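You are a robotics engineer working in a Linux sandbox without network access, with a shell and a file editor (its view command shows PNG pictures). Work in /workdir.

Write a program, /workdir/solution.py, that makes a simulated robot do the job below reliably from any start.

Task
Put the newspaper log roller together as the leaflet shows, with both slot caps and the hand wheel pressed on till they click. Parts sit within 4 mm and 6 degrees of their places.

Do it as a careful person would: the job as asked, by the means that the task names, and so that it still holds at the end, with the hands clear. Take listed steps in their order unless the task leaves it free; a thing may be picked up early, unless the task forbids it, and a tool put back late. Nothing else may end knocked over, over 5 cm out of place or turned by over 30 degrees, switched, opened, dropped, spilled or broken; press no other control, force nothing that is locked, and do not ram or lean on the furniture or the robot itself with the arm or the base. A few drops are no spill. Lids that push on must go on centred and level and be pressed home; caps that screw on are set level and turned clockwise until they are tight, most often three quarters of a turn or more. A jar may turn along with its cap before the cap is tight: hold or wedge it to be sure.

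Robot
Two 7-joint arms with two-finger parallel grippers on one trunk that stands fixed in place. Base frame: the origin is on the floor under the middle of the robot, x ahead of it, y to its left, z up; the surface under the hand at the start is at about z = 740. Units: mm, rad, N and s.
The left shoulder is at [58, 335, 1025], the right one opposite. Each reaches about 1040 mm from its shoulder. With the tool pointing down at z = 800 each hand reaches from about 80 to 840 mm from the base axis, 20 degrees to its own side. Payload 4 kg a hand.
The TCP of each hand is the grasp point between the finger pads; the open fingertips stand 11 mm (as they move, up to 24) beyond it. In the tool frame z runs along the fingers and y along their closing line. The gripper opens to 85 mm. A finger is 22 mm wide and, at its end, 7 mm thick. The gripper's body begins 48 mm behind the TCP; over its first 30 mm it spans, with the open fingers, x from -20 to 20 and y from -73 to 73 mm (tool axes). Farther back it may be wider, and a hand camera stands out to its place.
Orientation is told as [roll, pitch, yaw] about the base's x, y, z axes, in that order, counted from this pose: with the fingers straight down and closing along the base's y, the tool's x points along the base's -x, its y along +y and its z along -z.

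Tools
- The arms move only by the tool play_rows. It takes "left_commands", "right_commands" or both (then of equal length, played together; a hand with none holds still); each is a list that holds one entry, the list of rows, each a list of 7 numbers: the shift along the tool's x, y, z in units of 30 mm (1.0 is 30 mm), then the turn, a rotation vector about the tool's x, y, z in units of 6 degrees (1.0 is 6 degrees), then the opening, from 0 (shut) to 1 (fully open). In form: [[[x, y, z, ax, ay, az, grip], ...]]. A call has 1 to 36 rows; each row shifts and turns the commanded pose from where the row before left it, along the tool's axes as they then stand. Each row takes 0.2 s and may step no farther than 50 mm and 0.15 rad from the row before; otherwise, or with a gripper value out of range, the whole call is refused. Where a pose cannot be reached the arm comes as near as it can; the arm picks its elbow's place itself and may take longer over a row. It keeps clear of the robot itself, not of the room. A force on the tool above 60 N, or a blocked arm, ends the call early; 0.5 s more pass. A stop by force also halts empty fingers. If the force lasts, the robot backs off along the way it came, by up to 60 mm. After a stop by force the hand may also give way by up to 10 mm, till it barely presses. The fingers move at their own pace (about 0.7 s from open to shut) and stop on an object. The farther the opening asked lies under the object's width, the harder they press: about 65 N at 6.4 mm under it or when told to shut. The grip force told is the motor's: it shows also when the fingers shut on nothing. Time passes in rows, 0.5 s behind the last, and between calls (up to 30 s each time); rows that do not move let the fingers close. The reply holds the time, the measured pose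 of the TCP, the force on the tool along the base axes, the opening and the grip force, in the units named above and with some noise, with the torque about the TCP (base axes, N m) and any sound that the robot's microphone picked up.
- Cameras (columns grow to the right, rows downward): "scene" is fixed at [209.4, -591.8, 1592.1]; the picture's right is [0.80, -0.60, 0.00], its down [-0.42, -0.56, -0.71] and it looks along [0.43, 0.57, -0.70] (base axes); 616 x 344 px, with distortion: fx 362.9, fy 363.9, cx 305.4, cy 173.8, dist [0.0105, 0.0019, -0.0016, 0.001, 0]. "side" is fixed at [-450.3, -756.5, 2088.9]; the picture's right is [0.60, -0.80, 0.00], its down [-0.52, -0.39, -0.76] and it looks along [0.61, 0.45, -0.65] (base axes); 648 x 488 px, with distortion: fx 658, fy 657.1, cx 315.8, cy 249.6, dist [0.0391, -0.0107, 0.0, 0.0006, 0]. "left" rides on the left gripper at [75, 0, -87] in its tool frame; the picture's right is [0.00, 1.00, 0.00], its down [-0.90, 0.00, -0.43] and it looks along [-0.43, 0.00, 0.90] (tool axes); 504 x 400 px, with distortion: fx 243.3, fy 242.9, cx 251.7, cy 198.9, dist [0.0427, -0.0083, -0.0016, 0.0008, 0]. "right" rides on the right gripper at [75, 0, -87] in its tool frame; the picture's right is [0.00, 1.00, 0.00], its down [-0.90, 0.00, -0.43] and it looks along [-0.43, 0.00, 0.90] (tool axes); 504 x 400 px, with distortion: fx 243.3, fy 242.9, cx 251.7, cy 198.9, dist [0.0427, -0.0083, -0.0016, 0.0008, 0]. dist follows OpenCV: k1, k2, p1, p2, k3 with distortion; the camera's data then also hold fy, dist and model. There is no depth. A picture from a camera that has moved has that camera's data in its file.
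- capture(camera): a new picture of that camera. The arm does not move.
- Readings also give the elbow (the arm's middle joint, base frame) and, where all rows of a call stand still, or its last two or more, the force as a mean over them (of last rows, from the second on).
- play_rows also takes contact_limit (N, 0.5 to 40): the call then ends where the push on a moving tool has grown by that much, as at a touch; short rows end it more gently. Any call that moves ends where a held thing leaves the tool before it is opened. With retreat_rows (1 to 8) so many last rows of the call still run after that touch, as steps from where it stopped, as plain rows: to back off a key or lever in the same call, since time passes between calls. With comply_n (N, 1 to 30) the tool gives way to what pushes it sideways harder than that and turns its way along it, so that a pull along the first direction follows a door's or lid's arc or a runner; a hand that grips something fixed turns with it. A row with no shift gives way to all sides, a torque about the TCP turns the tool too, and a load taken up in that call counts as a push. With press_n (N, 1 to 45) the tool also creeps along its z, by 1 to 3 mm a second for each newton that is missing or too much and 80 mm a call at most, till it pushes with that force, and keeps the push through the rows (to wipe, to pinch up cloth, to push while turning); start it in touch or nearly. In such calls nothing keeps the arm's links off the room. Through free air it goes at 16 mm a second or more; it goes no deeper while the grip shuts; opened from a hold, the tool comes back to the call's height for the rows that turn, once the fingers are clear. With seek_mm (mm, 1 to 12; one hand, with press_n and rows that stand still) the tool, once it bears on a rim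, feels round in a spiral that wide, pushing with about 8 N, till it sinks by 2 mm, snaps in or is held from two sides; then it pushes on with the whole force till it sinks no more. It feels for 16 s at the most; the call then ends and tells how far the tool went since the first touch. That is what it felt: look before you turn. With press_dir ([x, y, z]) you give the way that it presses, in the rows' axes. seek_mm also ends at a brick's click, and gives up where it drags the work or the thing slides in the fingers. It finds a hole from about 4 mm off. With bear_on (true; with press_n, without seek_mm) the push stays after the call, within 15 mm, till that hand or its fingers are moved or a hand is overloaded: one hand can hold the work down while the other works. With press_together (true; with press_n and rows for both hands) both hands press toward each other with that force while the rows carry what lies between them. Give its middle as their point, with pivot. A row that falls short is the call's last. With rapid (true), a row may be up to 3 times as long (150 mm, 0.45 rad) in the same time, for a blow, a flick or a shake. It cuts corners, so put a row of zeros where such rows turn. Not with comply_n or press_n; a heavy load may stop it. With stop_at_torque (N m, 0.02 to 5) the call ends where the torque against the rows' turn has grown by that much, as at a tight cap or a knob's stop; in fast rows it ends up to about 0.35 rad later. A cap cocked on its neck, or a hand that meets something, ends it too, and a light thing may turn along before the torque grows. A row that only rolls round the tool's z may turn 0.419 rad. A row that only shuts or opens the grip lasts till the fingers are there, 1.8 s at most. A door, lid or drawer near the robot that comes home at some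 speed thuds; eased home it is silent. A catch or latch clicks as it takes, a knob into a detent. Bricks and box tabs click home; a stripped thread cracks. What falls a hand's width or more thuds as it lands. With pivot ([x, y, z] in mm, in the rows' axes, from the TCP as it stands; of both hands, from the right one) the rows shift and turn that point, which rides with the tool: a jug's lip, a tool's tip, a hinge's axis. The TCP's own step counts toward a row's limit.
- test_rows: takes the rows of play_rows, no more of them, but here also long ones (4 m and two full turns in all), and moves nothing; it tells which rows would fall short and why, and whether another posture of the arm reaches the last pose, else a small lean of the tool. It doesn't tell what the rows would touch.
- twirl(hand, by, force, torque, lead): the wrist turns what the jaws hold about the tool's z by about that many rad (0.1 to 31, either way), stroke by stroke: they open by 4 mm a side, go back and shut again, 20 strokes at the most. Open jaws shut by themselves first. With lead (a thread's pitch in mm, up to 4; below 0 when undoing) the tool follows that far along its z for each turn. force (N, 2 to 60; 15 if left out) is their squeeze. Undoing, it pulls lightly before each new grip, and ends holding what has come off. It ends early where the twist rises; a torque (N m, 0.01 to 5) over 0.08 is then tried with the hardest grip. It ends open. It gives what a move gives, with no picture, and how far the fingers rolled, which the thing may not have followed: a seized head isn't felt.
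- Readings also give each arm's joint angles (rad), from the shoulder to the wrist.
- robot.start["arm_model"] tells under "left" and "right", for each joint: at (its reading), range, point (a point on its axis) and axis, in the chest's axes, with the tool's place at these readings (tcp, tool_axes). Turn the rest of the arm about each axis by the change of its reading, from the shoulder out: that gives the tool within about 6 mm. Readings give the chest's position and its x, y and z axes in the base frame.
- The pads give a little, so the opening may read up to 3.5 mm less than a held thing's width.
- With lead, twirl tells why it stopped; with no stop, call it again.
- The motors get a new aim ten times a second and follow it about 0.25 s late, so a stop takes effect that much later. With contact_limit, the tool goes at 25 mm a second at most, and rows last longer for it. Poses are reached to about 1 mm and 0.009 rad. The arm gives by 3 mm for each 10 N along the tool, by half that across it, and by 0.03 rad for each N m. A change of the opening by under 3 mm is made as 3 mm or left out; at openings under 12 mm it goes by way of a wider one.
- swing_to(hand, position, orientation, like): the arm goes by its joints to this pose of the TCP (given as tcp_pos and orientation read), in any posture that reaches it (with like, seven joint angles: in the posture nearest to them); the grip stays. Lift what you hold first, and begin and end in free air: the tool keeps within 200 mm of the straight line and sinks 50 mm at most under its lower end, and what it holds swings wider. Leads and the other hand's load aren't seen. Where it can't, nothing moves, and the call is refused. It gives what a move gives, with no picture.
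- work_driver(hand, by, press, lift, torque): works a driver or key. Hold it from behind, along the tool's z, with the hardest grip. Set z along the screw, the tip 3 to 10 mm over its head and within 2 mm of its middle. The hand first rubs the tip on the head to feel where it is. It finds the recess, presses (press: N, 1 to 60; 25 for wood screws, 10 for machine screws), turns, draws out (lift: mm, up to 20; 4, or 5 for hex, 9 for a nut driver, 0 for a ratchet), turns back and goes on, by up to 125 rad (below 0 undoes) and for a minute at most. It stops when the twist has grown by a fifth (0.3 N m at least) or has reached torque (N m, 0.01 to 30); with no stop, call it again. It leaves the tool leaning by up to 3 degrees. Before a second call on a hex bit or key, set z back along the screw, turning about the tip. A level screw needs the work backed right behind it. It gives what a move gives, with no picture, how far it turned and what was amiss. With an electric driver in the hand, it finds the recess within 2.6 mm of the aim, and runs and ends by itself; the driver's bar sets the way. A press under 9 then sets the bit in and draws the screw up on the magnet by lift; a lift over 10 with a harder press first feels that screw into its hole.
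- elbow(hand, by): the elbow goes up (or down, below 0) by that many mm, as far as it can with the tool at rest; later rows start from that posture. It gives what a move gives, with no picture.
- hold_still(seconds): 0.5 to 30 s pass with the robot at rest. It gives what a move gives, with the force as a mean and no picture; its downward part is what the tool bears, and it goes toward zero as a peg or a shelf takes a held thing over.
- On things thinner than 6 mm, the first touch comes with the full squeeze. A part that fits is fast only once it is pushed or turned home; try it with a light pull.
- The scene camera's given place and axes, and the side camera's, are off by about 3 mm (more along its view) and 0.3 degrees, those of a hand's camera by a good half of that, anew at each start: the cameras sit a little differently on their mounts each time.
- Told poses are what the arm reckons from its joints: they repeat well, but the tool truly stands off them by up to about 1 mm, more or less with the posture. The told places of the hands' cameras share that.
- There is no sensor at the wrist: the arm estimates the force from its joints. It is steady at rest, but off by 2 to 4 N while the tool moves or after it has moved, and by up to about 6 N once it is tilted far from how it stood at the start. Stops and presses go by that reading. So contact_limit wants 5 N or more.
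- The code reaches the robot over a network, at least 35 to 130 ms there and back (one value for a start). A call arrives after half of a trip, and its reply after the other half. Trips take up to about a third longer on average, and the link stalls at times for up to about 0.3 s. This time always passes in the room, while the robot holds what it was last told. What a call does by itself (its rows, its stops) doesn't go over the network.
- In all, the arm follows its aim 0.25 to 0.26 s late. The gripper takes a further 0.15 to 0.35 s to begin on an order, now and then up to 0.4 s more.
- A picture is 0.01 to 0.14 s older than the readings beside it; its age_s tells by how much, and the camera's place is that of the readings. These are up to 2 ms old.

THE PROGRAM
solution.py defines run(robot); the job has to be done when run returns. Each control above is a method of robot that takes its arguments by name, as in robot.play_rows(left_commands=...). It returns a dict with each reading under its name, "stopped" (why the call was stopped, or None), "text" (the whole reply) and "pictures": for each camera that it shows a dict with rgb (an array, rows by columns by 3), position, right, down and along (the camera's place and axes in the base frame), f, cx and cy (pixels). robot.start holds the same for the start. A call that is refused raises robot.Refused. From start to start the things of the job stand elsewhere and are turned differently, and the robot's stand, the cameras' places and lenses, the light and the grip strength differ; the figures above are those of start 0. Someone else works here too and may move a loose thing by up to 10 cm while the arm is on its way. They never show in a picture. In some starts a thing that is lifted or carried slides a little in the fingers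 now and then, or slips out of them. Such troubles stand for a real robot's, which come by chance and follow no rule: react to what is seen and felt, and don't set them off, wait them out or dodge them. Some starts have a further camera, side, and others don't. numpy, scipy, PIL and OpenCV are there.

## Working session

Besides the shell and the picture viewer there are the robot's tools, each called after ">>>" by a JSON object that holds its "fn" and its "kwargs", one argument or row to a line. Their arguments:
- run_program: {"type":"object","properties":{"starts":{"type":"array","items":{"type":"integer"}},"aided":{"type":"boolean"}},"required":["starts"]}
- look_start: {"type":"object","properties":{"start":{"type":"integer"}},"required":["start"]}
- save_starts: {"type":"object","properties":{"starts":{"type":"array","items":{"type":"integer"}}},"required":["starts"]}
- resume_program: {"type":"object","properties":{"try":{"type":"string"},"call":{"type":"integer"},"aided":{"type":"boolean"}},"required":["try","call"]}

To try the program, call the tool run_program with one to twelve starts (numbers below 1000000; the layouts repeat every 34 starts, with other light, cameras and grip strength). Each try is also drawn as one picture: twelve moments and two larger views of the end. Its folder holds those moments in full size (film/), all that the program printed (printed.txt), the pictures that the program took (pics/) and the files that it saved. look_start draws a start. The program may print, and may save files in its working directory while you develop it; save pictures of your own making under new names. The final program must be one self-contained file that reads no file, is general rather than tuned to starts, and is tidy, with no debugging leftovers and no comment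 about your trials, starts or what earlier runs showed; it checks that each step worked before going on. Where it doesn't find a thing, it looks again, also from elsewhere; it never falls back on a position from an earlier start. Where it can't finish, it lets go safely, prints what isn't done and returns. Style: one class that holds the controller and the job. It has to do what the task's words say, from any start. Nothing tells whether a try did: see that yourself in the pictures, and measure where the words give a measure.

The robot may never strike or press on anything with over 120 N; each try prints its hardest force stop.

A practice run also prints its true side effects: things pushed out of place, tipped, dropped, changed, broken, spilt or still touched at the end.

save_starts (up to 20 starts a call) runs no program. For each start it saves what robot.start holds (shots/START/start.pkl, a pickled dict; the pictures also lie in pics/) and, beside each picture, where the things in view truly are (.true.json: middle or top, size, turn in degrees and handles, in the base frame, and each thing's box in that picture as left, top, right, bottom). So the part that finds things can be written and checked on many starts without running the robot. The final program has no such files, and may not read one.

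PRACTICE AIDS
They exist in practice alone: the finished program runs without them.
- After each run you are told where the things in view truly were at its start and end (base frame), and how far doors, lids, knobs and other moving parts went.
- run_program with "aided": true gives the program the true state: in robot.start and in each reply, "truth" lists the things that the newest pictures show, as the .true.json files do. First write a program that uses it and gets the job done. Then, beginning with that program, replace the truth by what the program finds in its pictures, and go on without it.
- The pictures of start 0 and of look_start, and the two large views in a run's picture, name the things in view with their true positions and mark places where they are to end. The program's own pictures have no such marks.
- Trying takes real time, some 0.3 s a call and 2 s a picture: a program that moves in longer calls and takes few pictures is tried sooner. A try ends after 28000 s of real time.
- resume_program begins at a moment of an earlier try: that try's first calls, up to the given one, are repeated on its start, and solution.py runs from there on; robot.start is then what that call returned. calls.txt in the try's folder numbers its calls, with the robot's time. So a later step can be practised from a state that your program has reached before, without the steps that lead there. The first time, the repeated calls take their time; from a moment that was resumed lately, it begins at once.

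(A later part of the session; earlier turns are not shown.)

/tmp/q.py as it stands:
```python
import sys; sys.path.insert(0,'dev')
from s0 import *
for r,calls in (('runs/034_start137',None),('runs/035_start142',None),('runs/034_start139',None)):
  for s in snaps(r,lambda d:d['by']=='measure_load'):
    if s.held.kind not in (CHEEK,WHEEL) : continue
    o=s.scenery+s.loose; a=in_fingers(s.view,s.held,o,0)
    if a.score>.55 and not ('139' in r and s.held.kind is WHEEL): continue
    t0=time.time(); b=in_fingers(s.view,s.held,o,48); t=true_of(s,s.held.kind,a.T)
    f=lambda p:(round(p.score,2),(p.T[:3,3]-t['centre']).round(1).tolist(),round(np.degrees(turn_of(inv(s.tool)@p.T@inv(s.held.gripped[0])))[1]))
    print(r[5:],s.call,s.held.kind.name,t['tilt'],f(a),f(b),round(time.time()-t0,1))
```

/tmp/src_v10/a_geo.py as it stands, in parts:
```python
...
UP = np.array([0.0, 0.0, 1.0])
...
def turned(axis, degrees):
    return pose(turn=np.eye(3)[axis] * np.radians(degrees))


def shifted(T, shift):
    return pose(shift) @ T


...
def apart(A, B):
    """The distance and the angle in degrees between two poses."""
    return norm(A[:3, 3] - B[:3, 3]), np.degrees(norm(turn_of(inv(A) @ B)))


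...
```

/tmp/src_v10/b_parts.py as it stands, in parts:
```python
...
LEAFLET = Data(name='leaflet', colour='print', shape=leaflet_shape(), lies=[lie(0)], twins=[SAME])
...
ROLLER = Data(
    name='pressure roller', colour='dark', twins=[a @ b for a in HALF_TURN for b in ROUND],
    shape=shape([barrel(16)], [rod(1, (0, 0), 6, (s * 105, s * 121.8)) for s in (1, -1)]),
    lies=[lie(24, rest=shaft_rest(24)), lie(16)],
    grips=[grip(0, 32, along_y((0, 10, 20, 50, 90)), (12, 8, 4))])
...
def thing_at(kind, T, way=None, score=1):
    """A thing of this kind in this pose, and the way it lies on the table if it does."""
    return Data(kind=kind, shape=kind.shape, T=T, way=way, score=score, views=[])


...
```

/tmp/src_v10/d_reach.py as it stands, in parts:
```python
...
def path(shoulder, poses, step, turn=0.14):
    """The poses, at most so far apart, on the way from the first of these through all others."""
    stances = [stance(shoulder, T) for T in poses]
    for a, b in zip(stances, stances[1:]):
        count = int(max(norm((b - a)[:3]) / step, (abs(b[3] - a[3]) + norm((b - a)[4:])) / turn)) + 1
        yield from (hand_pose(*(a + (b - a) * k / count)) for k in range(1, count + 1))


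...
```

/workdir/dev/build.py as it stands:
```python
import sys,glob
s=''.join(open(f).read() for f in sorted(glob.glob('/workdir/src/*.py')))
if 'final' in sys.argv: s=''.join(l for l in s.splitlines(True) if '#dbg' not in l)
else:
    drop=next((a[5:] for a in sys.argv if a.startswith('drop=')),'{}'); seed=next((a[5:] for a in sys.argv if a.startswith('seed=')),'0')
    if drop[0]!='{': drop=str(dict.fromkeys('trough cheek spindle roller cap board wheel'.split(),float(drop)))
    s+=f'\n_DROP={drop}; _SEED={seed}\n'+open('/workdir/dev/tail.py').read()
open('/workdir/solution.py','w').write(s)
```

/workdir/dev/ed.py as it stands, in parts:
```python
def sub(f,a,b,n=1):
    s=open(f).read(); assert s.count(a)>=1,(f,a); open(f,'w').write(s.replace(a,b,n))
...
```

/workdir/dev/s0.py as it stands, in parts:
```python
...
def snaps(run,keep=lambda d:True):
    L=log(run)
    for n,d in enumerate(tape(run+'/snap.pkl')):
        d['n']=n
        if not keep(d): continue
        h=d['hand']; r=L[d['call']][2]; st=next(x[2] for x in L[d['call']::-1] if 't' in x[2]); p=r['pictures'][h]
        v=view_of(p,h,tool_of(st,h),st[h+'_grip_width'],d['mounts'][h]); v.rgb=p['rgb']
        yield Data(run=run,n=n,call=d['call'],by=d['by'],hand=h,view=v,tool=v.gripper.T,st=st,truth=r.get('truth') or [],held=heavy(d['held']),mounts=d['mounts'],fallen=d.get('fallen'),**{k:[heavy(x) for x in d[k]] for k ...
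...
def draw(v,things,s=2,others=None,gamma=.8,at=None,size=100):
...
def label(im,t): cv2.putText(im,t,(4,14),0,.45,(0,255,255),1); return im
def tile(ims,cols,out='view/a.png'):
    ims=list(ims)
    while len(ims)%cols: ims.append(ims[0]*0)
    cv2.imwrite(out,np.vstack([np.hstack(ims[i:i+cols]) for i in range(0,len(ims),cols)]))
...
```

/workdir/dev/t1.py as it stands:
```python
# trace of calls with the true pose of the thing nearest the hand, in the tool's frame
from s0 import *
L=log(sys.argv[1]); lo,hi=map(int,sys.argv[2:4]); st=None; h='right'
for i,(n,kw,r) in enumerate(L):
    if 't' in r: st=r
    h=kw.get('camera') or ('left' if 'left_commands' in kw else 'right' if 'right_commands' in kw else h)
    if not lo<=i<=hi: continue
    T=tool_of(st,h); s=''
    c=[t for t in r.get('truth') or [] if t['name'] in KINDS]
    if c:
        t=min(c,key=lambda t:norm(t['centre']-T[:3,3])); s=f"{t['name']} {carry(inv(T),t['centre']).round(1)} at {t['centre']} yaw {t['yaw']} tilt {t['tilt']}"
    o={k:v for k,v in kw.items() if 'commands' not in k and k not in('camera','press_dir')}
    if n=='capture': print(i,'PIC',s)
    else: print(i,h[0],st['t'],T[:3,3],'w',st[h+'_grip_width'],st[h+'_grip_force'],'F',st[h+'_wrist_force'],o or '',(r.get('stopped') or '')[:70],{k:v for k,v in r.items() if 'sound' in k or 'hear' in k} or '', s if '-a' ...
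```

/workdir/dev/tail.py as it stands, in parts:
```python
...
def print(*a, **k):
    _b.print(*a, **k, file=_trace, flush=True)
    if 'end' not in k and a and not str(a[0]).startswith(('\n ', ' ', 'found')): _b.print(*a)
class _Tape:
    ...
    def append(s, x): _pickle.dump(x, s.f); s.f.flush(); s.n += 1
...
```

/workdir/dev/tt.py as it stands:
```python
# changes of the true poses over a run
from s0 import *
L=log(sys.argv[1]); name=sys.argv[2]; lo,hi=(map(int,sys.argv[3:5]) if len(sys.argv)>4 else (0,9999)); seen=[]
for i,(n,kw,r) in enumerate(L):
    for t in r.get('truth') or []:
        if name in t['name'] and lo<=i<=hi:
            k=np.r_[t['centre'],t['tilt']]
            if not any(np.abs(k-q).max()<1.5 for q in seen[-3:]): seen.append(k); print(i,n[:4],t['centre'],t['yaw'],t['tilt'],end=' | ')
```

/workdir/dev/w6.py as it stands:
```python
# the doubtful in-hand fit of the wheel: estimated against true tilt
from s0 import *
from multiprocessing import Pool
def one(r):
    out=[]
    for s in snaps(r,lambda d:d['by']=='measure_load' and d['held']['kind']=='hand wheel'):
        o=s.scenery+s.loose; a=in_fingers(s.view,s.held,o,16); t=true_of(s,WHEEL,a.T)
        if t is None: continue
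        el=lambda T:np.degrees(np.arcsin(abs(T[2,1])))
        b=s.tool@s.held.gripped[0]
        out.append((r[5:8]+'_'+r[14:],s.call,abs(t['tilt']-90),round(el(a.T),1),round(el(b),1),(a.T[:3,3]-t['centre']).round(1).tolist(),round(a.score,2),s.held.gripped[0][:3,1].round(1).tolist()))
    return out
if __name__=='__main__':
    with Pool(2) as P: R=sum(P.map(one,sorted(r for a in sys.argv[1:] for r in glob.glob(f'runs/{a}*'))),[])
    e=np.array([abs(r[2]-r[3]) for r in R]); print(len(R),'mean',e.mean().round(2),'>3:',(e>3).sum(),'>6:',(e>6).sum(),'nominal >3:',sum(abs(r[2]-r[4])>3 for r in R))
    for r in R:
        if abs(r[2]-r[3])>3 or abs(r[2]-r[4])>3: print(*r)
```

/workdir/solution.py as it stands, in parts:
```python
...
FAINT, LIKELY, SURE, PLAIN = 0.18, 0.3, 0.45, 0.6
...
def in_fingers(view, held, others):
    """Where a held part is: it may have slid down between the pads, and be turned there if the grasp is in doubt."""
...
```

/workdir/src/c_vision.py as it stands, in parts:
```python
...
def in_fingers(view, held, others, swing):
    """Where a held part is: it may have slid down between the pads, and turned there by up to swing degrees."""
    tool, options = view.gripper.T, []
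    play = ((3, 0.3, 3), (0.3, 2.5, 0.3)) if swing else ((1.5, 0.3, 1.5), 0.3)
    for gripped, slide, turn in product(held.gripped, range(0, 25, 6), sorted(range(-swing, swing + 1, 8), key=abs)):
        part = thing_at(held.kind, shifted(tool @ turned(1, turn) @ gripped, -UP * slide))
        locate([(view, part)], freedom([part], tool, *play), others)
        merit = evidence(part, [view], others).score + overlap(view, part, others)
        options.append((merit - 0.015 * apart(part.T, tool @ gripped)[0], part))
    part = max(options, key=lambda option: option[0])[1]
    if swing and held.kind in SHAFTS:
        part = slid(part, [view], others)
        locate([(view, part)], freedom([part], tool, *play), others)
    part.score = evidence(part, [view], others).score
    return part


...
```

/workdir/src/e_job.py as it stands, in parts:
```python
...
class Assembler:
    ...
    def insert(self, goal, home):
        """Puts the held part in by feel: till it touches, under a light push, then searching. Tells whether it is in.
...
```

```bash
cd /workdir && cat > /tmp/e.py <<'E'
import sys; sys.path.insert(0,'dev')
from ed import *
sub(C,'''        part = thing_at(held.kind, shifted(tool @ turned(1, turn) @ gripped, -UP * slide))
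''','''        swung = tool @ turned(1, turn) @ gripped
        part = thing_at(held.kind, shifted(swung, -UP * slide))
''')
sub(C,"options.append((merit - 0.015 * apart(part.T, tool @ gripped)[0], part))","options.append((merit - 0.015 * apart(part.T, swung)[0] - 0.02 * apart(part.T, tool @ gripped)[1], part))")
sub(C,"sorted(range(-swing, swing + 1, 8), key=abs))","range(-swing, swing + 1, 8))")
E
python3 /tmp/e.py; python3 /tmp/q.py | head -3; python3 dev/w6.py 033 034 035; sed -n '/^def in_fingers/,/^def as_seen/p' src/c_vision.py
```

```text
034_start137 108 side cheek 27 (np.float64(0.19), [-0.1, -29.3, -5.4], 0) (np.float64(0.9), [-0.7, -1.1, -0.2], -28) 3.2
034_start137 110 side cheek 28 (np.float64(0.24), [-0.4, -27.8, -5.3], 0) (np.float64(0.89), [-0.2, -1.0, -0.0], -28) 3.3
034_start137 112 side cheek 28 (np.float64(0.24), [-0.0, -27.1, -5.0], 0) (np.float64(0.87), [-0.3, -1.4, 0.4], -28) 3.5
121 mean 0.78 >3: 5 >6: 0 nominal >3: 3
033_125 324 7 6.9 0.0 [0.2, -0.3, -0.1] 0.83 [0.7, -0.0, -0.7]
033_125 326 0 4.4 6.8 [0.3, -0.3, 0.7] 0.85 [0.7, -0.0, -0.7]
033_128 308 1 1.5 4.3 [0.5, -2.0, -0.7] 0.84 [1.0, 0.0, 0.1]
034_134 320 1 6.4 0.1 [-0.3, 3.4, -1.2] 0.76 [-0.9, -0.0, 0.4]
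034_134 322 7 2.5 8.0 [-0.0, 2.1, 0.1] 0.9 [-0.9, -0.0, 0.4]
034_134 324 5 0.9 5.6 [-0.0, 2.7, -0.7] 0.84 [-0.9, -0.0, 0.4]
034_134 326 6 1.4 6.6 [-0.0, 2.0, 0.5] 0.83 [-0.9, -0.0, 0.4]
def in_fingers(view, held, others, swing):
    """Where a held part is: it may have slid down between the pads, and turned there by up to swing degrees."""
    tool, options = view.gripper.T, []
    play = ((3, 0.3, 3), (0.3, 2.5, 0.3)) if swing else ((1.5, 0.3, 1.5), 0.3)
    for gripped, slide, turn in product(held.gripped, range(0, 25, 6), range(-swing, swing + 1, 8)):
        swung = tool @ turned(1, turn) @ gripped
        part = thing_at(held.kind, shifted(swung, -UP * slide))
        locate([(view, part)], freedom([part], tool, *play), others)
        merit = evidence(part, [view], others).score + overlap(view, part, others)
        options.append((merit - 0.015 * apart(part.T, swung)[0] - 0.02 * apart(part.T, tool @ gripped)[1], part))
    part = max(options, key=lambda option: option[0])[1]
    if swing and held.kind in SHAFTS:
        part = slid(part, [view], others)
        locate([(view, part)], freedom([part], tool, *play), others)
    part.score = evidence(part, [view], others).score
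    return part


def as_seen(view, machine, others):
```

```bash
cd /workdir
python3 dev/build.py drop="{'cheek':.5,'spindle':.7,'roller':.7,'board':.3,'cap':.35,'trough':.2,'late':.25}" seed=5 && python3 -c "import ast;ast.parse(open('solution.py').read())"; awk 'length>120' src/*.py | grep -v '#dbg'
```

```text
(no output)
```

>>> {"fn": "run_program", "kwargs": {
  "starts": [151,152,153,154,155,156,157,158],
  "aided": true
}}

```text
start 151: the program ran to its end; ended at 991 s after 472 calls; force stops 0; side effects: none; picture: runs/036_start151/film.png
truly, at the start (base frame, mm): side cheek middle [729.0, 466.0, 808.0], turned -90.0 degrees; side cheek middle [729.0, 414.0, 808.0], turned -90.0 degrees; water trough middle [852.0, 394.0, 754.0], turned -85.0 degrees; feed board middle [679.0, 316.0, 746.0], turned -26.0 degrees; winding spindle middle [684.0, -155.0, 759.0], turned -81.0 degrees; pressure roller middle [679.0, -212.0, 764.0], turned -81.0 degrees; slot cap middle [594.0, 449.0, 748.0], turned 58.0 degrees; slot cap middle [559.0, 521.0, 748.0], turned -112.0 degrees; hand wheel middle [590.0, -342.0, 772.0], turned -18.0 degrees; cheek holder middle [729.0, 440.0, 753.0], turned -90.0 degrees; shaft rest middle [675.0, -184.0, 752.0], turned -81.0 degrees; wheel rest middle [587.0, -349.0, 749.0], turned -108.0 degrees
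truly, at the end (base frame, mm): side cheek middle [690.0, 162.0, 818.0], turned -90.0 degrees; side cheek middle [690.0, -63.0, 818.0], turned -90.0 degrees; water trough middle [691.0, 51.0, 772.0], turned -90.0 degrees; feed board middle [630.0, 50.0, 809.0], turned -90.0 degrees; winding spindle middle [690.0, 35.0, 820.0], turned 0.0 degrees; pressure roller middle [690.0, 47.0, 847.0], turned 0.0 degrees; slot cap middle [690.0, -65.0, 876.0], turned -90.0 degrees; slot cap middle [690.0, 163.0, 876.0], turned -90.0 degrees; hand wheel middle [691.0, -102.0, 820.0], turned 0.0 degrees; wheel rest middle [588.0, -349.0, 749.0], turned -108.0 degrees
the winding spindle has left the fingers; looking again
the pressure roller has left the fingers; looking again
the slot cap has left the fingers; looking again
the slot cap has left the fingers; looking again
The log roller is put together.
cpu 161.2 calls 473 pictures 125 MB 304

start 152: the program ran to its end; ended at 819 s after 410 calls; force stops 0; side effects: none; picture: runs/036_start152/film.png
truly, at the start (base frame, mm): side cheek middle [560.0, 458.0, 808.0], turned -60.0 degrees; side cheek middle [586.0, 413.0, 808.0], turned -60.0 degrees; water trough middle [649.0, 205.0, 754.0], turned -5.0 degrees; feed board middle [412.0, 218.0, 746.0], turned 102.0 degrees; winding spindle middle [691.0, -246.0, 759.0], turned -90.0 degrees; pressure roller middle [678.0, -302.0, 764.0], turned -90.0 degrees; slot cap middle [639.0, 293.0, 748.0], turned -69.0 degrees; slot cap middle [797.0, 101.0, 748.0], turned -167.0 degrees; hand wheel middle [627.0, -394.0, 772.0], turned -3.0 degrees; cheek holder middle [573.0, 435.0, 753.0], turned -60.0 degrees
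truly, at the end (base frame, mm): side cheek middle [640.0, 112.0, 818.0], turned 90.0 degrees; side cheek middle [640.0, -112.0, 818.0], turned -90.0 degrees; water trough middle [640.0, 0.0, 772.0], turned -90.0 degrees; feed board middle [580.0, 0.0, 809.0], turned 90.0 degrees; winding spindle middle [640.0, -13.0, 820.0], turned 0.0 degrees; pressure roller middle [640.0, 0.0, 846.0], turned 0.0 degrees; slot cap middle [640.0, -112.0, 876.0], turned -90.0 degrees; slot cap middle [640.0, 112.0, 876.0], turned -90.0 degrees; hand wheel middle [639.0, -150.0, 820.0], turned 0.0 degrees; cheek holder middle [573.0, 435.0, 753.0], turned -60.0 degrees; wheel rest middle [626.0, -401.0, 749.0], turned -93.0 degrees
the side cheek has left the fingers; looking again
the winding spindle has left the fingers; looking again
the slot cap has left the fingers; looking again
The log roller is put together.
cpu 131.0 calls 411 pictures 108 MB 279

start 153: the program ran to its end; ended at 1255 s after 610 calls; force stops 0; side effects: none; picture: runs/036_start153/film.png
truly, at the start (base frame, mm): side cheek middle [555.0, 449.0, 808.0], turned -67.0 degrees; side cheek middle [575.0, 401.0, 808.0], turned -67.0 degrees; water trough middle [756.0, 158.0, 754.0], turned 93.0 degrees; feed board middle [451.0, 283.0, 746.0], turned 22.0 degrees; winding spindle middle [609.0, -220.0, 759.0], turned -97.0 degrees; pressure roller middle [589.0, -274.0, 764.0], turned -97.0 degrees; slot cap middle [476.0, -8.0, 748.0], turned 135.0 degrees; slot cap middle [821.0, 292.0, 748.0], turned -128.0 degrees; hand wheel middle [701.0, -385.0, 772.0], turned 0.0 degrees; cheek holder middle [565.0, 425.0, 753.0], turned -67.0 degrees; shaft rest middle [592.0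, -246.0, 752.0], turned -97.0 degrees
truly, at the end (base frame, mm): side cheek middle [640.0, 112.0, 818.0], turned 90.0 degrees; side cheek middle [640.0, -112.0, 818.0], turned -90.0 degrees; water trough middle [641.0, 0.0, 772.0], turned 90.0 degrees; feed board middle [580.0, 0.0, 809.0], turned -90.0 degrees; winding spindle middle [640.0, -14.0, 820.0], turned -180.0 degrees; pressure roller middle [641.0, 0.0, 846.0], turned 0.0 degrees; slot cap middle [640.0, -112.0, 876.0], turned 90.0 degrees; slot cap middle [640.0, 113.0, 876.0], turned -90.0 degrees; hand wheel middle [640.0, -151.0, 820.0], turned 0.0 degrees; cheek holder middle [565.0, 425.0, 753.0], turned -67.0 degrees
the side cheek has left the fingers; looking again
the side cheek has left the fingers; looking again
the side cheek has left the fingers; looking again
the winding spindle has left the fingers; looking again
the slot cap has left the fingers; looking again
the slot cap does not sit right; looking again
The log roller is put together.
cpu 187.9 calls 611 pictures 169 MB 304

start 154: the program ran to its end; ended at 1031 s after 494 calls; force stops 0; side effects: none; picture: runs/036_start154/film.png
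truly, at the start (base frame, mm): side cheek middle [610.0, 353.0, 808.0], turned -71.0 degrees; side cheek middle [627.0, 304.0, 808.0], turned -71.0 degrees; water trough middle [413.0, -48.0, 754.0], turned 115.0 degrees; feed board middle [429.0, 191.0, 746.0], turned 108.0 degrees; winding spindle middle [652.0, -324.0, 759.0], turned -94.0 degrees; pressure roller middle [635.0, -379.0, 764.0], turned -94.0 degrees; slot cap middle [777.0, 286.0, 748.0], turned -38.0 degrees; slot cap middle [721.0, 102.0, 748.0], turned -81.0 degrees; hand wheel middle [550.0, -469.0, 772.0], turned 36.0 degrees; cheek holder middle [619.0, 328.0, 753.0], turned -71.0 degrees
truly, at the end (base frame, mm): side cheek middle [640.0, 13.0, 818.0], turned 90.0 degrees; side cheek middle [640.0, -212.0, 818.0], turned -90.0 degrees; water trough middle [640.0, -100.0, 772.0], turned 90.0 degrees; feed board middle [580.0, -99.0, 809.0], turned 90.0 degrees; winding spindle middle [640.0, -114.0, 820.0], turned -180.0 degrees; pressure roller middle [640.0, -100.0, 846.0], turned -180.0 degrees; slot cap middle [640.0, 13.0, 876.0], turned -90.0 degrees; slot cap middle [640.0, -212.0, 876.0], turned -90.0 degrees; hand wheel middle [640.0, -251.0, 820.0], turned 0.0 degrees; wheel rest middle [553.0, -475.0, 749.0], turned -54.0 degrees
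the side cheek has left the fingers; looking again
the side cheek has left the fingers; looking again
the pressure roller has left the fingers; looking again
the slot cap has left the fingers; looking again
the slot cap is no longer where it was; looking again
The log roller is put together.
cpu 106.6 calls 495 pictures 136 MB 306

start 155: the program ran to its end; ended at 1041 s after 453 calls; force stops 0; side effects: none; picture: runs/036_start155/film.png
truly, at the start (base frame, mm): side cheek middle [703.0, 412.0, 808.0], turned -84.0 degrees; side cheek middle [708.0, 361.0, 808.0], turned -84.0 degrees; water trough middle [590.0, 184.0, 754.0], turned 28.0 degrees; feed board middle [656.0, 524.0, 746.0], turned 157.0 degrees; winding spindle middle [693.0, -198.0, 759.0], turned -93.0 degrees; pressure roller middle [677.0, -253.0, 764.0], turned -93.0 degrees; slot cap middle [452.0, 348.0, 748.0], turned 64.0 degrees; slot cap middle [759.0, 278.0, 748.0], turned 161.0 degrees; hand wheel middle [805.0, -375.0, 772.0], turned 7.0 degrees; shaft rest middle [678.0, -225.0, 752.0], turned -93.0 degrees
truly, at the end (base frame, mm): side cheek middle [690.0, 112.0, 818.0], turned -90.0 degrees; side cheek middle [690.0, -112.0, 818.0], turned -90.0 degrees; water trough middle [690.0, -1.0, 772.0], turned -90.0 degrees; feed board middle [656.0, 524.0, 746.0], turned 157.0 degrees; winding spindle middle [690.0, -14.0, 820.0], turned 180.0 degrees; pressure roller middle [884.0, -68.0, 756.0], turned 0.0 degrees; slot cap middle [452.0, 348.0, 748.0], turned 64.0 degrees; slot cap middle [759.0, 278.0, 748.0], turned 161.0 degrees; hand wheel middle [805.0, -375.0, 772.0], turned 7.0 degrees
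the pressure roller has left the fingers; looking again
there is no way to take the pressure roller up; looking again
there is no way to take the pressure roller up; looking again
there is no way to take the pressure roller up; looking again
there is no way to take the pressure roller up; looking again
there is no way to take the pressure roller up; looking again
there is no way to take the pressure roller up; looking again
there is no way to take the pressure roller up; looking again
there is no way to take the pressure roller up; looking again
there is no way to take the pressure roller up; looking again
there is no way to take the pressure roller up; looking again
there is no way to take the pressure roller up; looking again
Stopped: the pressure roller could not be fitted. Not done: fitting the pressure roller, fitting the slot cap, fitting the slot cap, fitting the feed board, fitting the hand wheel.
cpu 265.7 calls 454 pictures 153 MB 289

start 156: the program ran to its end; ended at 871 s after 423 calls; force stops 0; side effects: none; picture: runs/036_start156/film.png
truly, at the start (base frame, mm): side cheek middle [835.0, 456.0, 808.0], turned -111.0 degrees; side cheek middle [817.0, 408.0, 808.0], turned -111.0 degrees; water trough middle [421.0, 115.0, 754.0], turned 49.0 degrees; feed board middle [455.0, 489.0, 746.0], turned 54.0 degrees; winding spindle middle [588.0, -157.0, 759.0], turned -80.0 degrees; pressure roller middle [585.0, -215.0, 764.0], turned -80.0 degrees; slot cap middle [584.0, 257.0, 748.0], turned -135.0 degrees; slot cap middle [457.0, 248.0, 748.0], turned -178.0 degrees; hand wheel middle [561.0, -352.0, 772.0], turned -23.0 degrees; shaft rest middle [580.0, -187.0, 752.0], turned -80.0 degrees; wheel rest middle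 [558.0, -359.0, 749.0], turned -113.0 degrees
truly, at the end (base frame, mm): side cheek middle [640.0, 162.0, 818.0], turned -90.0 degrees; side cheek middle [640.0, -62.0, 818.0], turned -90.0 degrees; water trough middle [640.0, 50.0, 772.0], turned 90.0 degrees; feed board middle [580.0, 50.0, 809.0], turned -90.0 degrees; winding spindle middle [640.0, 36.0, 820.0], turned 180.0 degrees; pressure roller middle [640.0, 50.0, 846.0], turned 0.0 degrees; slot cap middle [640.0, 163.0, 876.0], turned -90.0 degrees; slot cap middle [640.0, -62.0, 876.0], turned 90.0 degrees; hand wheel middle [640.0, -101.0, 820.0], turned 0.0 degrees; wheel rest middle [558.0, -359.0, 749.0], turned -113.0 degrees
the side cheek has left the fingers; looking again
the winding spindle has left the fingers; looking again
the slot cap has left the fingers; looking again
The log roller is put together.
cpu 127.5 calls 424 pictures 109 MB 278

start 157: the program ran to its end; ended at 1507 s after 737 calls; force stops 0; side effects: none; picture: runs/036_start157/film.png
truly, at the start (base frame, mm): side cheek middle [767.0, 433.0, 808.0], turned -75.0 degrees; side cheek middle [781.0, 383.0, 808.0], turned -75.0 degrees; water trough middle [524.0, 215.0, 754.0], turned -146.0 degrees; feed board middle [851.0, 241.0, 746.0], turned 149.0 degrees; winding spindle middle [671.0, -235.0, 759.0], turned -93.0 degrees; pressure roller middle [655.0, -290.0, 764.0], turned -93.0 degrees; slot cap middle [471.0, 50.0, 748.0], turned 139.0 degrees; slot cap middle [560.0, 470.0, 748.0], turned -32.0 degrees; hand wheel middle [613.0, -387.0, 772.0], turned 5.0 degrees; shaft rest middle [657.0, -262.0, 752.0], turned -93.0 degrees; wheel rest middle [613.0, -394.0, 749.0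], turned -85.0 degrees
truly, at the end (base frame, mm): side cheek middle [640.0, 112.0, 818.0], turned 90.0 degrees; side cheek middle [640.0, -112.0, 818.0], turned 90.0 degrees; water trough middle [641.0, 0.0, 772.0], turned 90.0 degrees; feed board middle [580.0, 1.0, 809.0], turned 90.0 degrees; winding spindle middle [639.0, -13.0, 820.0], turned -180.0 degrees; pressure roller middle [640.0, -1.0, 846.0], turned 0.0 degrees; slot cap middle [640.0, -112.0, 876.0], turned 90.0 degrees; slot cap middle [640.0, 111.0, 876.0], turned 90.0 degrees; hand wheel middle [639.0, -150.0, 820.0], turned 0.0 degrees; wheel rest middle [613.0, -394.0, 749.0], turned -85.0 degrees
the side cheek has left the fingers; looking again
the side cheek has left the fingers; looking again
the side cheek has left the fingers; looking again
the winding spindle has left the fingers; looking again
the pressure roller has left the fingers; looking again
the slot cap has left the fingers; looking again
the feed board has left the fingers; looking again
The log roller is put together.
cpu 219.1 calls 738 pictures 213 MB 378

start 158: the program ran to its end; ended at 1154 s after 593 calls; force stops 0; side effects: none; picture: runs/036_start158/film.png
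truly, at the start (base frame, mm): side cheek middle [808.0, 367.0, 808.0], turned -60.0 degrees; side cheek middle [834.0, 322.0, 808.0], turned -60.0 degrees; water trough middle [647.0, 206.0, 754.0], turned -1.0 degrees; feed board middle [619.0, 280.0, 746.0], turned 179.0 degrees; winding spindle middle [560.0, -236.0, 759.0], turned -89.0 degrees; pressure roller middle [549.0, -292.0, 764.0], turned -89.0 degrees; slot cap middle [510.0, 91.0, 748.0], turned 112.0 degrees; slot cap middle [510.0, 425.0, 748.0], turned 166.0 degrees; hand wheel middle [734.0, -394.0, 772.0], turned -30.0 degrees; shaft rest middle [548.0, -264.0, 752.0], turned -89.0 degrees
truly, at the end (base frame, mm): side cheek middle [640.0, -112.0, 818.0], turned -90.0 degrees; side cheek middle [640.0, 112.0, 818.0], turned -90.0 degrees; water trough middle [640.0, 0.0, 772.0], turned -90.0 degrees; feed board middle [580.0, 0.0, 809.0], turned 90.0 degrees; winding spindle middle [640.0, -13.0, 820.0], turned -180.0 degrees; pressure roller middle [640.0, -1.0, 846.0], turned -180.0 degrees; slot cap middle [640.0, -112.0, 876.0], turned 90.0 degrees; slot cap middle [640.0, 112.0, 876.0], turned 90.0 degrees; hand wheel middle [640.0, -150.0, 820.0], turned 0.0 degrees
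the water trough has left the fingers; looking again
the pressure roller has left the fingers; looking again
the slot cap has left the fingers; looking again
the slot cap has left the fingers; looking again
the feed board has left the fingers; looking again
the feed board has left the fingers; looking again
The log roller is put together.
cpu 145.4 calls 594 pictures 168 MB 335
```

```bash
cd /workdir; python3 dev/ev.py 036; tail -22 runs/036_start151/trace.txt | cut -c1-200; grep "slot cap" runs/036_start151/trace.txt | cut -c1-120;  python3 dev/tt.py runs/036_start151 "slot cap" | tr '|' '\n' | tail -12; python3 dev/t1.py runs/036_start151 428 462 | cut -c1-150
```

```text
036_start151 t=991 worst=3.0 trough [1, 1, 0] roller [0, -3, 0] t90 cap [0, -3, 0] t2 wheel [1, -1, 0] t90 | seeks 2 pushes 2 troubles 4 
036_start152 t=819 worst=1.4 wheel [-1, 1, 0] t90 | seeks 1 pushes 1 troubles 3 
036_start153 t=1255 worst=1.4 roller [1, 0, -1] t90 | seeks 2 pushes 3 troubles 6 
036_start154 t=1031 worst=1.0 | seeks 0 pushes 0 troubles 5 
036_start155 t=1041 worst=528.4 roller [194, -68, -91] t90 cap [69, 390, -128] cap [69, 166, -128] board [26, 524, -63] wheel [115, -224, -48] t90 | seeks 0 pushes 1 troubles 12 STOPPED
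036_start156 t=871 worst=1.0 | seeks 0 pushes 0 troubles 3 
036_start157 t=1507 worst=1.4 spindle [-1, 1, 0] t90 roller [0, -1, -1] t90 board [0, 1, 0] t180 wheel [-1, 1, 0] t90 | seeks 2 pushes 5 troubles 7 
036_start158 t=1154 worst=1.4 roller [0, -1, -1] t90 | seeks 2 pushes 4 troubles 6 
   sought [-1.   0.2  0.3] [0.4, 0.4, 0.9] None it sank and bears again, or is held from
   eased [-0.2  0.4  8.5] [0.4, 1.1, -0.6]
   sits [0.4 0.3] [-0.2 -0.2  0.3] 0.98 0.97

  874 hand wheel right 3.1 52 78 [ 0. -7.  9.] [ 0. -0. -1.] skew 0 
   seen 0.85 0.85 [1.4 0.3]   seen 0.84 0.87 [0.8 1.3]
   load [-1.   0.1 -0.3] [-0. -0.  0.] 0.86 drift [ 0.8 -2.2 -0.1]
   load [-0.7 -0.1 -0.1] [ 0. -0.  0.] 0.86 drift [ 1.1 -2.  -0.4]
   inserted True [ 0.8  2.3 -0.2] [0.2, -2.2, 0.8] None
   pressed 2.7 [0.1, -4.9, 0.6] None 
   pressed 2.8 [-1.8, -9.7, 2.9] None 
   pressed 3.0 [-3.1, -12.8, 2.7] None 
   pressed 3.4 [-5.4, -17.8, 5.0] None 
   pressed 4.7 [-6.6, -23.7, 6.1] snap 
   beyond 4.1 [0.7, -3.5, 0.2]
   beyond 3.1 [1.1, -0.3, -0.4]
   beyond 0.2 [0.3, 2.1, -2.3]
   eased [-0.1  0.2 -0.5] [0.3, 2.1, -2.3]
   beyond 0.0 [-1.5, 0.7, 0.4]
   beyond 0.3 [1.9, 1.7, 1.1]
The log roller is put together.
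cpu 161.2 calls 473 pictures 125 MB 304
  564 slot cap left 7.3 19 45 [-5.  0. 22.] [ 0.21  0.   -0.98] skew 0 
   seen 1.0 1.0 [2.5 0.3]   seen 1.0 1.0 [0.7 0.1] DROPPED slot cap 8 32 [538. 172. 795.]
the slot cap has left the fingers; looking again
  658 slot cap left 12.9 47 73 [  0. -17.  10.] [ 0.    0.87 -0.5 ] skew 0 
  698 slot cap left 4.0 19 45 [-0.  0. 19.] [ 0.  0. -1.] skew 0 
   seen 1.0 1.0 [2.1 0.1]   seen 1.0 1.0 [0.4 0.1] DROPPED slot cap 9 19 [659. 247. 909.]
the slot cap has left the fingers; looking again
  790 slot cap left 3.2 19 45 [-0.  0. 22.] [ 0.  0. -1.] skew 0 
 425 play [690.0, -60.0, 876.0] -90.0 1 
 425 play [690.0, 166.0, 876.0] -90.0 2 
 430 play [692.0, -58.0, 877.0] -90.0 2 
 430 play [690.0, 168.0, 876.0] -90.0 3 
 431 play [690.0, -60.0, 876.0] -90.0 1 
 431 play [690.0, 166.0, 876.0] -90.0 2 
 432 play [690.0, -62.0, 876.0] -90.0 0 
 432 play [690.0, 164.0, 876.0] -90.0 1 
 433 play [690.0, -64.0, 876.0] -90.0 1 
 433 play [690.0, 162.0, 876.0] -90.0 0 
 434 play [690.0, -66.0, 876.0] -90.0 2 
 428 r 907.2 [ 692.  -106.5  829. ] w 52.3 40.7 F [-3.1, -12.8, 2.7]    
429 r 908.1 [ 691.9 -106.1  829. ] w 52.3 40.9 F [-5.4, -17.8, 5.0]    
430 r 909.1 [ 692.4 -104.8  829.4] w 52.3 40.4 F [-6.6, -23.7, 6.1]   {'heard': 'snap'} 
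431 r 910.9 [ 691.3 -105.4  828.4] w 52.3 40.8 F [0.7, -3.5, 0.2]    
432 r 912.1 [ 690.7 -106.4  828.3] w 52.3 40.7 F [1.1, -0.3, -0.4]    
433 r 913.3 [ 691.2 -109.3  828.4] w 52.3 40.7 F [0.3, 2.1, -2.3]    
434 r 915.1 [ 691.6 -110.2  829.6] w 57.3 0.1 F [0.9, -0.8, -0.6]    
435 r 916.3 [ 691.2 -110.1  854.5] w 57.3 0.0 F [0.7, 0.2, -0.4]    
436 r 917.3 [ 691.8 -110.7  899. ] w 57.3 0.1 F [0.8, 0.3, 1.0]    
437 r 918.9 [ 691.8 -110.7  898.7] w 84.6 0.0 F [1.0, 0.2, 0.8]    
438 r 925.8 [ 398.6 -580.  1059.6] w 84.6 0.0 F [0.2, -0.1, 1.3]    
439 r 926.7 [ 398.9 -579.7 1059.4] w 84.6 0.0 F [0.1, -0.1, 1.3] {'hand': 'right', 'by': 100}   
440 l 933.7 [690.1 -46.7 956.1] w 85.0 0.1 F [-1.4, 1.1, 0.7]    
441 l 935.3 [690.  -47.1 956.6] w 63.2 0.0 F [-1.1, 0.5, 0.0]    
442 l 938.7 [690.3 -46.  886.2] w 62.8 0.1 F [-1.1, 0.3, 0.6] {'contact_limit': 12}   
443 l 940.8 [690.1 -46.  886.3] w 46.4 40.2 F [-1.5, 0.7, 0.4]    
444 l 942.0 [691.2 -46.5 886.1] w 51.5 0.0 F [-1.1, 0.3, 0.3]    
445 l 943.2 [691.1 -46.3 911.4] w 51.5 0.1 F [-0.3, 0.5, 0.2]    
446 l 944.2 [690.6 -45.8 956.3] w 51.5 0.1 F [-1.1, -0.4, -0.1]    
447 l 945.5 [690.6 -45.9 956.6] w 85.0 0.1 F [-1.1, -0.4, 0.4]    
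448 l 950.3 [691.1 161.8 968.1] w 85.0 0.0 F [1.0, -0.1, 0.1]    
449 l 952.1 [691.1 162.  967.8] w 34.7 0.1 F [0.8, 0.0, 0.1]    
450 l 955.5 [689.2 162.5 897.8] w 34.7 0.1 F [1.8, 1.6, 1.0] {'contact_limit': 12}   
451 l 957.1 [689.3 162.5 897.9] w 18.3 40.6 F [1.9, 1.7, 1.1]    
452 l 958.5 [689.3 162.5 897.9] w 23.8 0.0 F [1.8, 1.7, 1.0]    
453 l 959.8 [689.5 163.2 923.2] w 23.8 0.0 F [0.8, 0.6, -1.3]    
454 l 960.8 [688.9 162.8 967.1] w 23.8 0.1 F [0.7, 1.4, -0.6]    
455 l 962.8 [689.1 163.  968.2] w 85.0 0.0 F [1.1, 0.7, 0.0]    
456 l 963.8 [689.1 163.  968.2] w 85.0 0.1 F [1.0, 0.7, 0.1]    
457 l 965.0 [689.2 162.5 992.7] w 85.0 0.1 F [1.1, 1.6, -0.7]    
458 l 966.0 [689.3 162.3 992.6] w 85.0 0.1 F [1.1, 1.7, -0.3]    
459 l 968.6 [590.3  50.2 942.9] w 85.0 0.1 F [0.9, 1.2, 1.3]    
460 PIC pressure roller [ 60.7   3.4 124.3] at [690.0, 47.0, 847.0] yaw 0.0 tilt 90
461 l 970.7 [620.6 -50.1 945.6] w 85.0 0.0 F [0.5, 1.8, -0.2]    
462 PIC slot cap [48.7 15.  85.4] at [690.0, -65.0, 876.0] yaw -90.0 tilt 2
```

```bash
cd /workdir && cat > /tmp/q.py <<'E'
import sys; sys.path.insert(0,'dev')
from s0 import *
r='runs/036_start155'
S=list(snaps(r,lambda d:d['by']=='close_up' and len(d['machine'])==5))
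ims=[]
for s in S[-4:]:
    th=[p for p in s.loose if p.kind is ROLLER]+[t for t in s.scenery if t.kind is LEAFLET]
    ims.append(label(draw(s.view,th,s=1.5),f'{s.call} {s.by}'))
tile(ims,2)
print(th[0].T.round(1),th[1].T.round(2), s.machine[0].T[:3,3])
E
python3 /tmp/q.py; grep -n -A3 "DROPPED" runs/036_start155/trace.txt | cut -c1-300; python3 dev/tt.py runs/036_start155 "pressure roller"
```

```text
[[ -1.    0.   -0.2 886.6]
 [  0.   -1.   -0.  -66.2]
 [ -0.2  -0.    1.  757. ]
 [  0.    0.    0.    1. ]] [[  1.    0.    0.  992. ]
 [ -0.    1.    0.  -76.3]
 [ -0.   -0.    1.  740. ]
 [  0.    0.    0.    1. ]] [692.    2.1 740. ]
43:   seen 0.86 0.86 [0.1 0.1]   seen 0.85 0.92 [0.6 0.1] DROPPED pressure roller 14 16 [690.  23. 936.]
44-the pressure roller has left the fingers; looking again
45- TROUBLE 240.7 None None 46.3 128
46-found [('wheel', [807.0, -373.0, 772.0], 0, 0.91), ('board', [659.0, 526.0, 746.0], 0, 0.93), ('t cap', [761.0, 279.0, 748.0], 0, 0.99), ('t cap', [455.0, 350.0, 748.0], 0, 0.97), ('oller', [885.0, -67.0, 752.0], None, 0.63)]
0 star [677.0, -253.0, 764.0] -93.0 90 | 125 play [677.0, -253.0, 789.0] -93.0 90 | 126 play [678.0, -166.0, 917.0] -59.0 85 | 127 play [886.0, -68.0, 756.0] 0.0 90 | 128 play [884.0, -68.0, 756.0] 0.0 90 | 
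```

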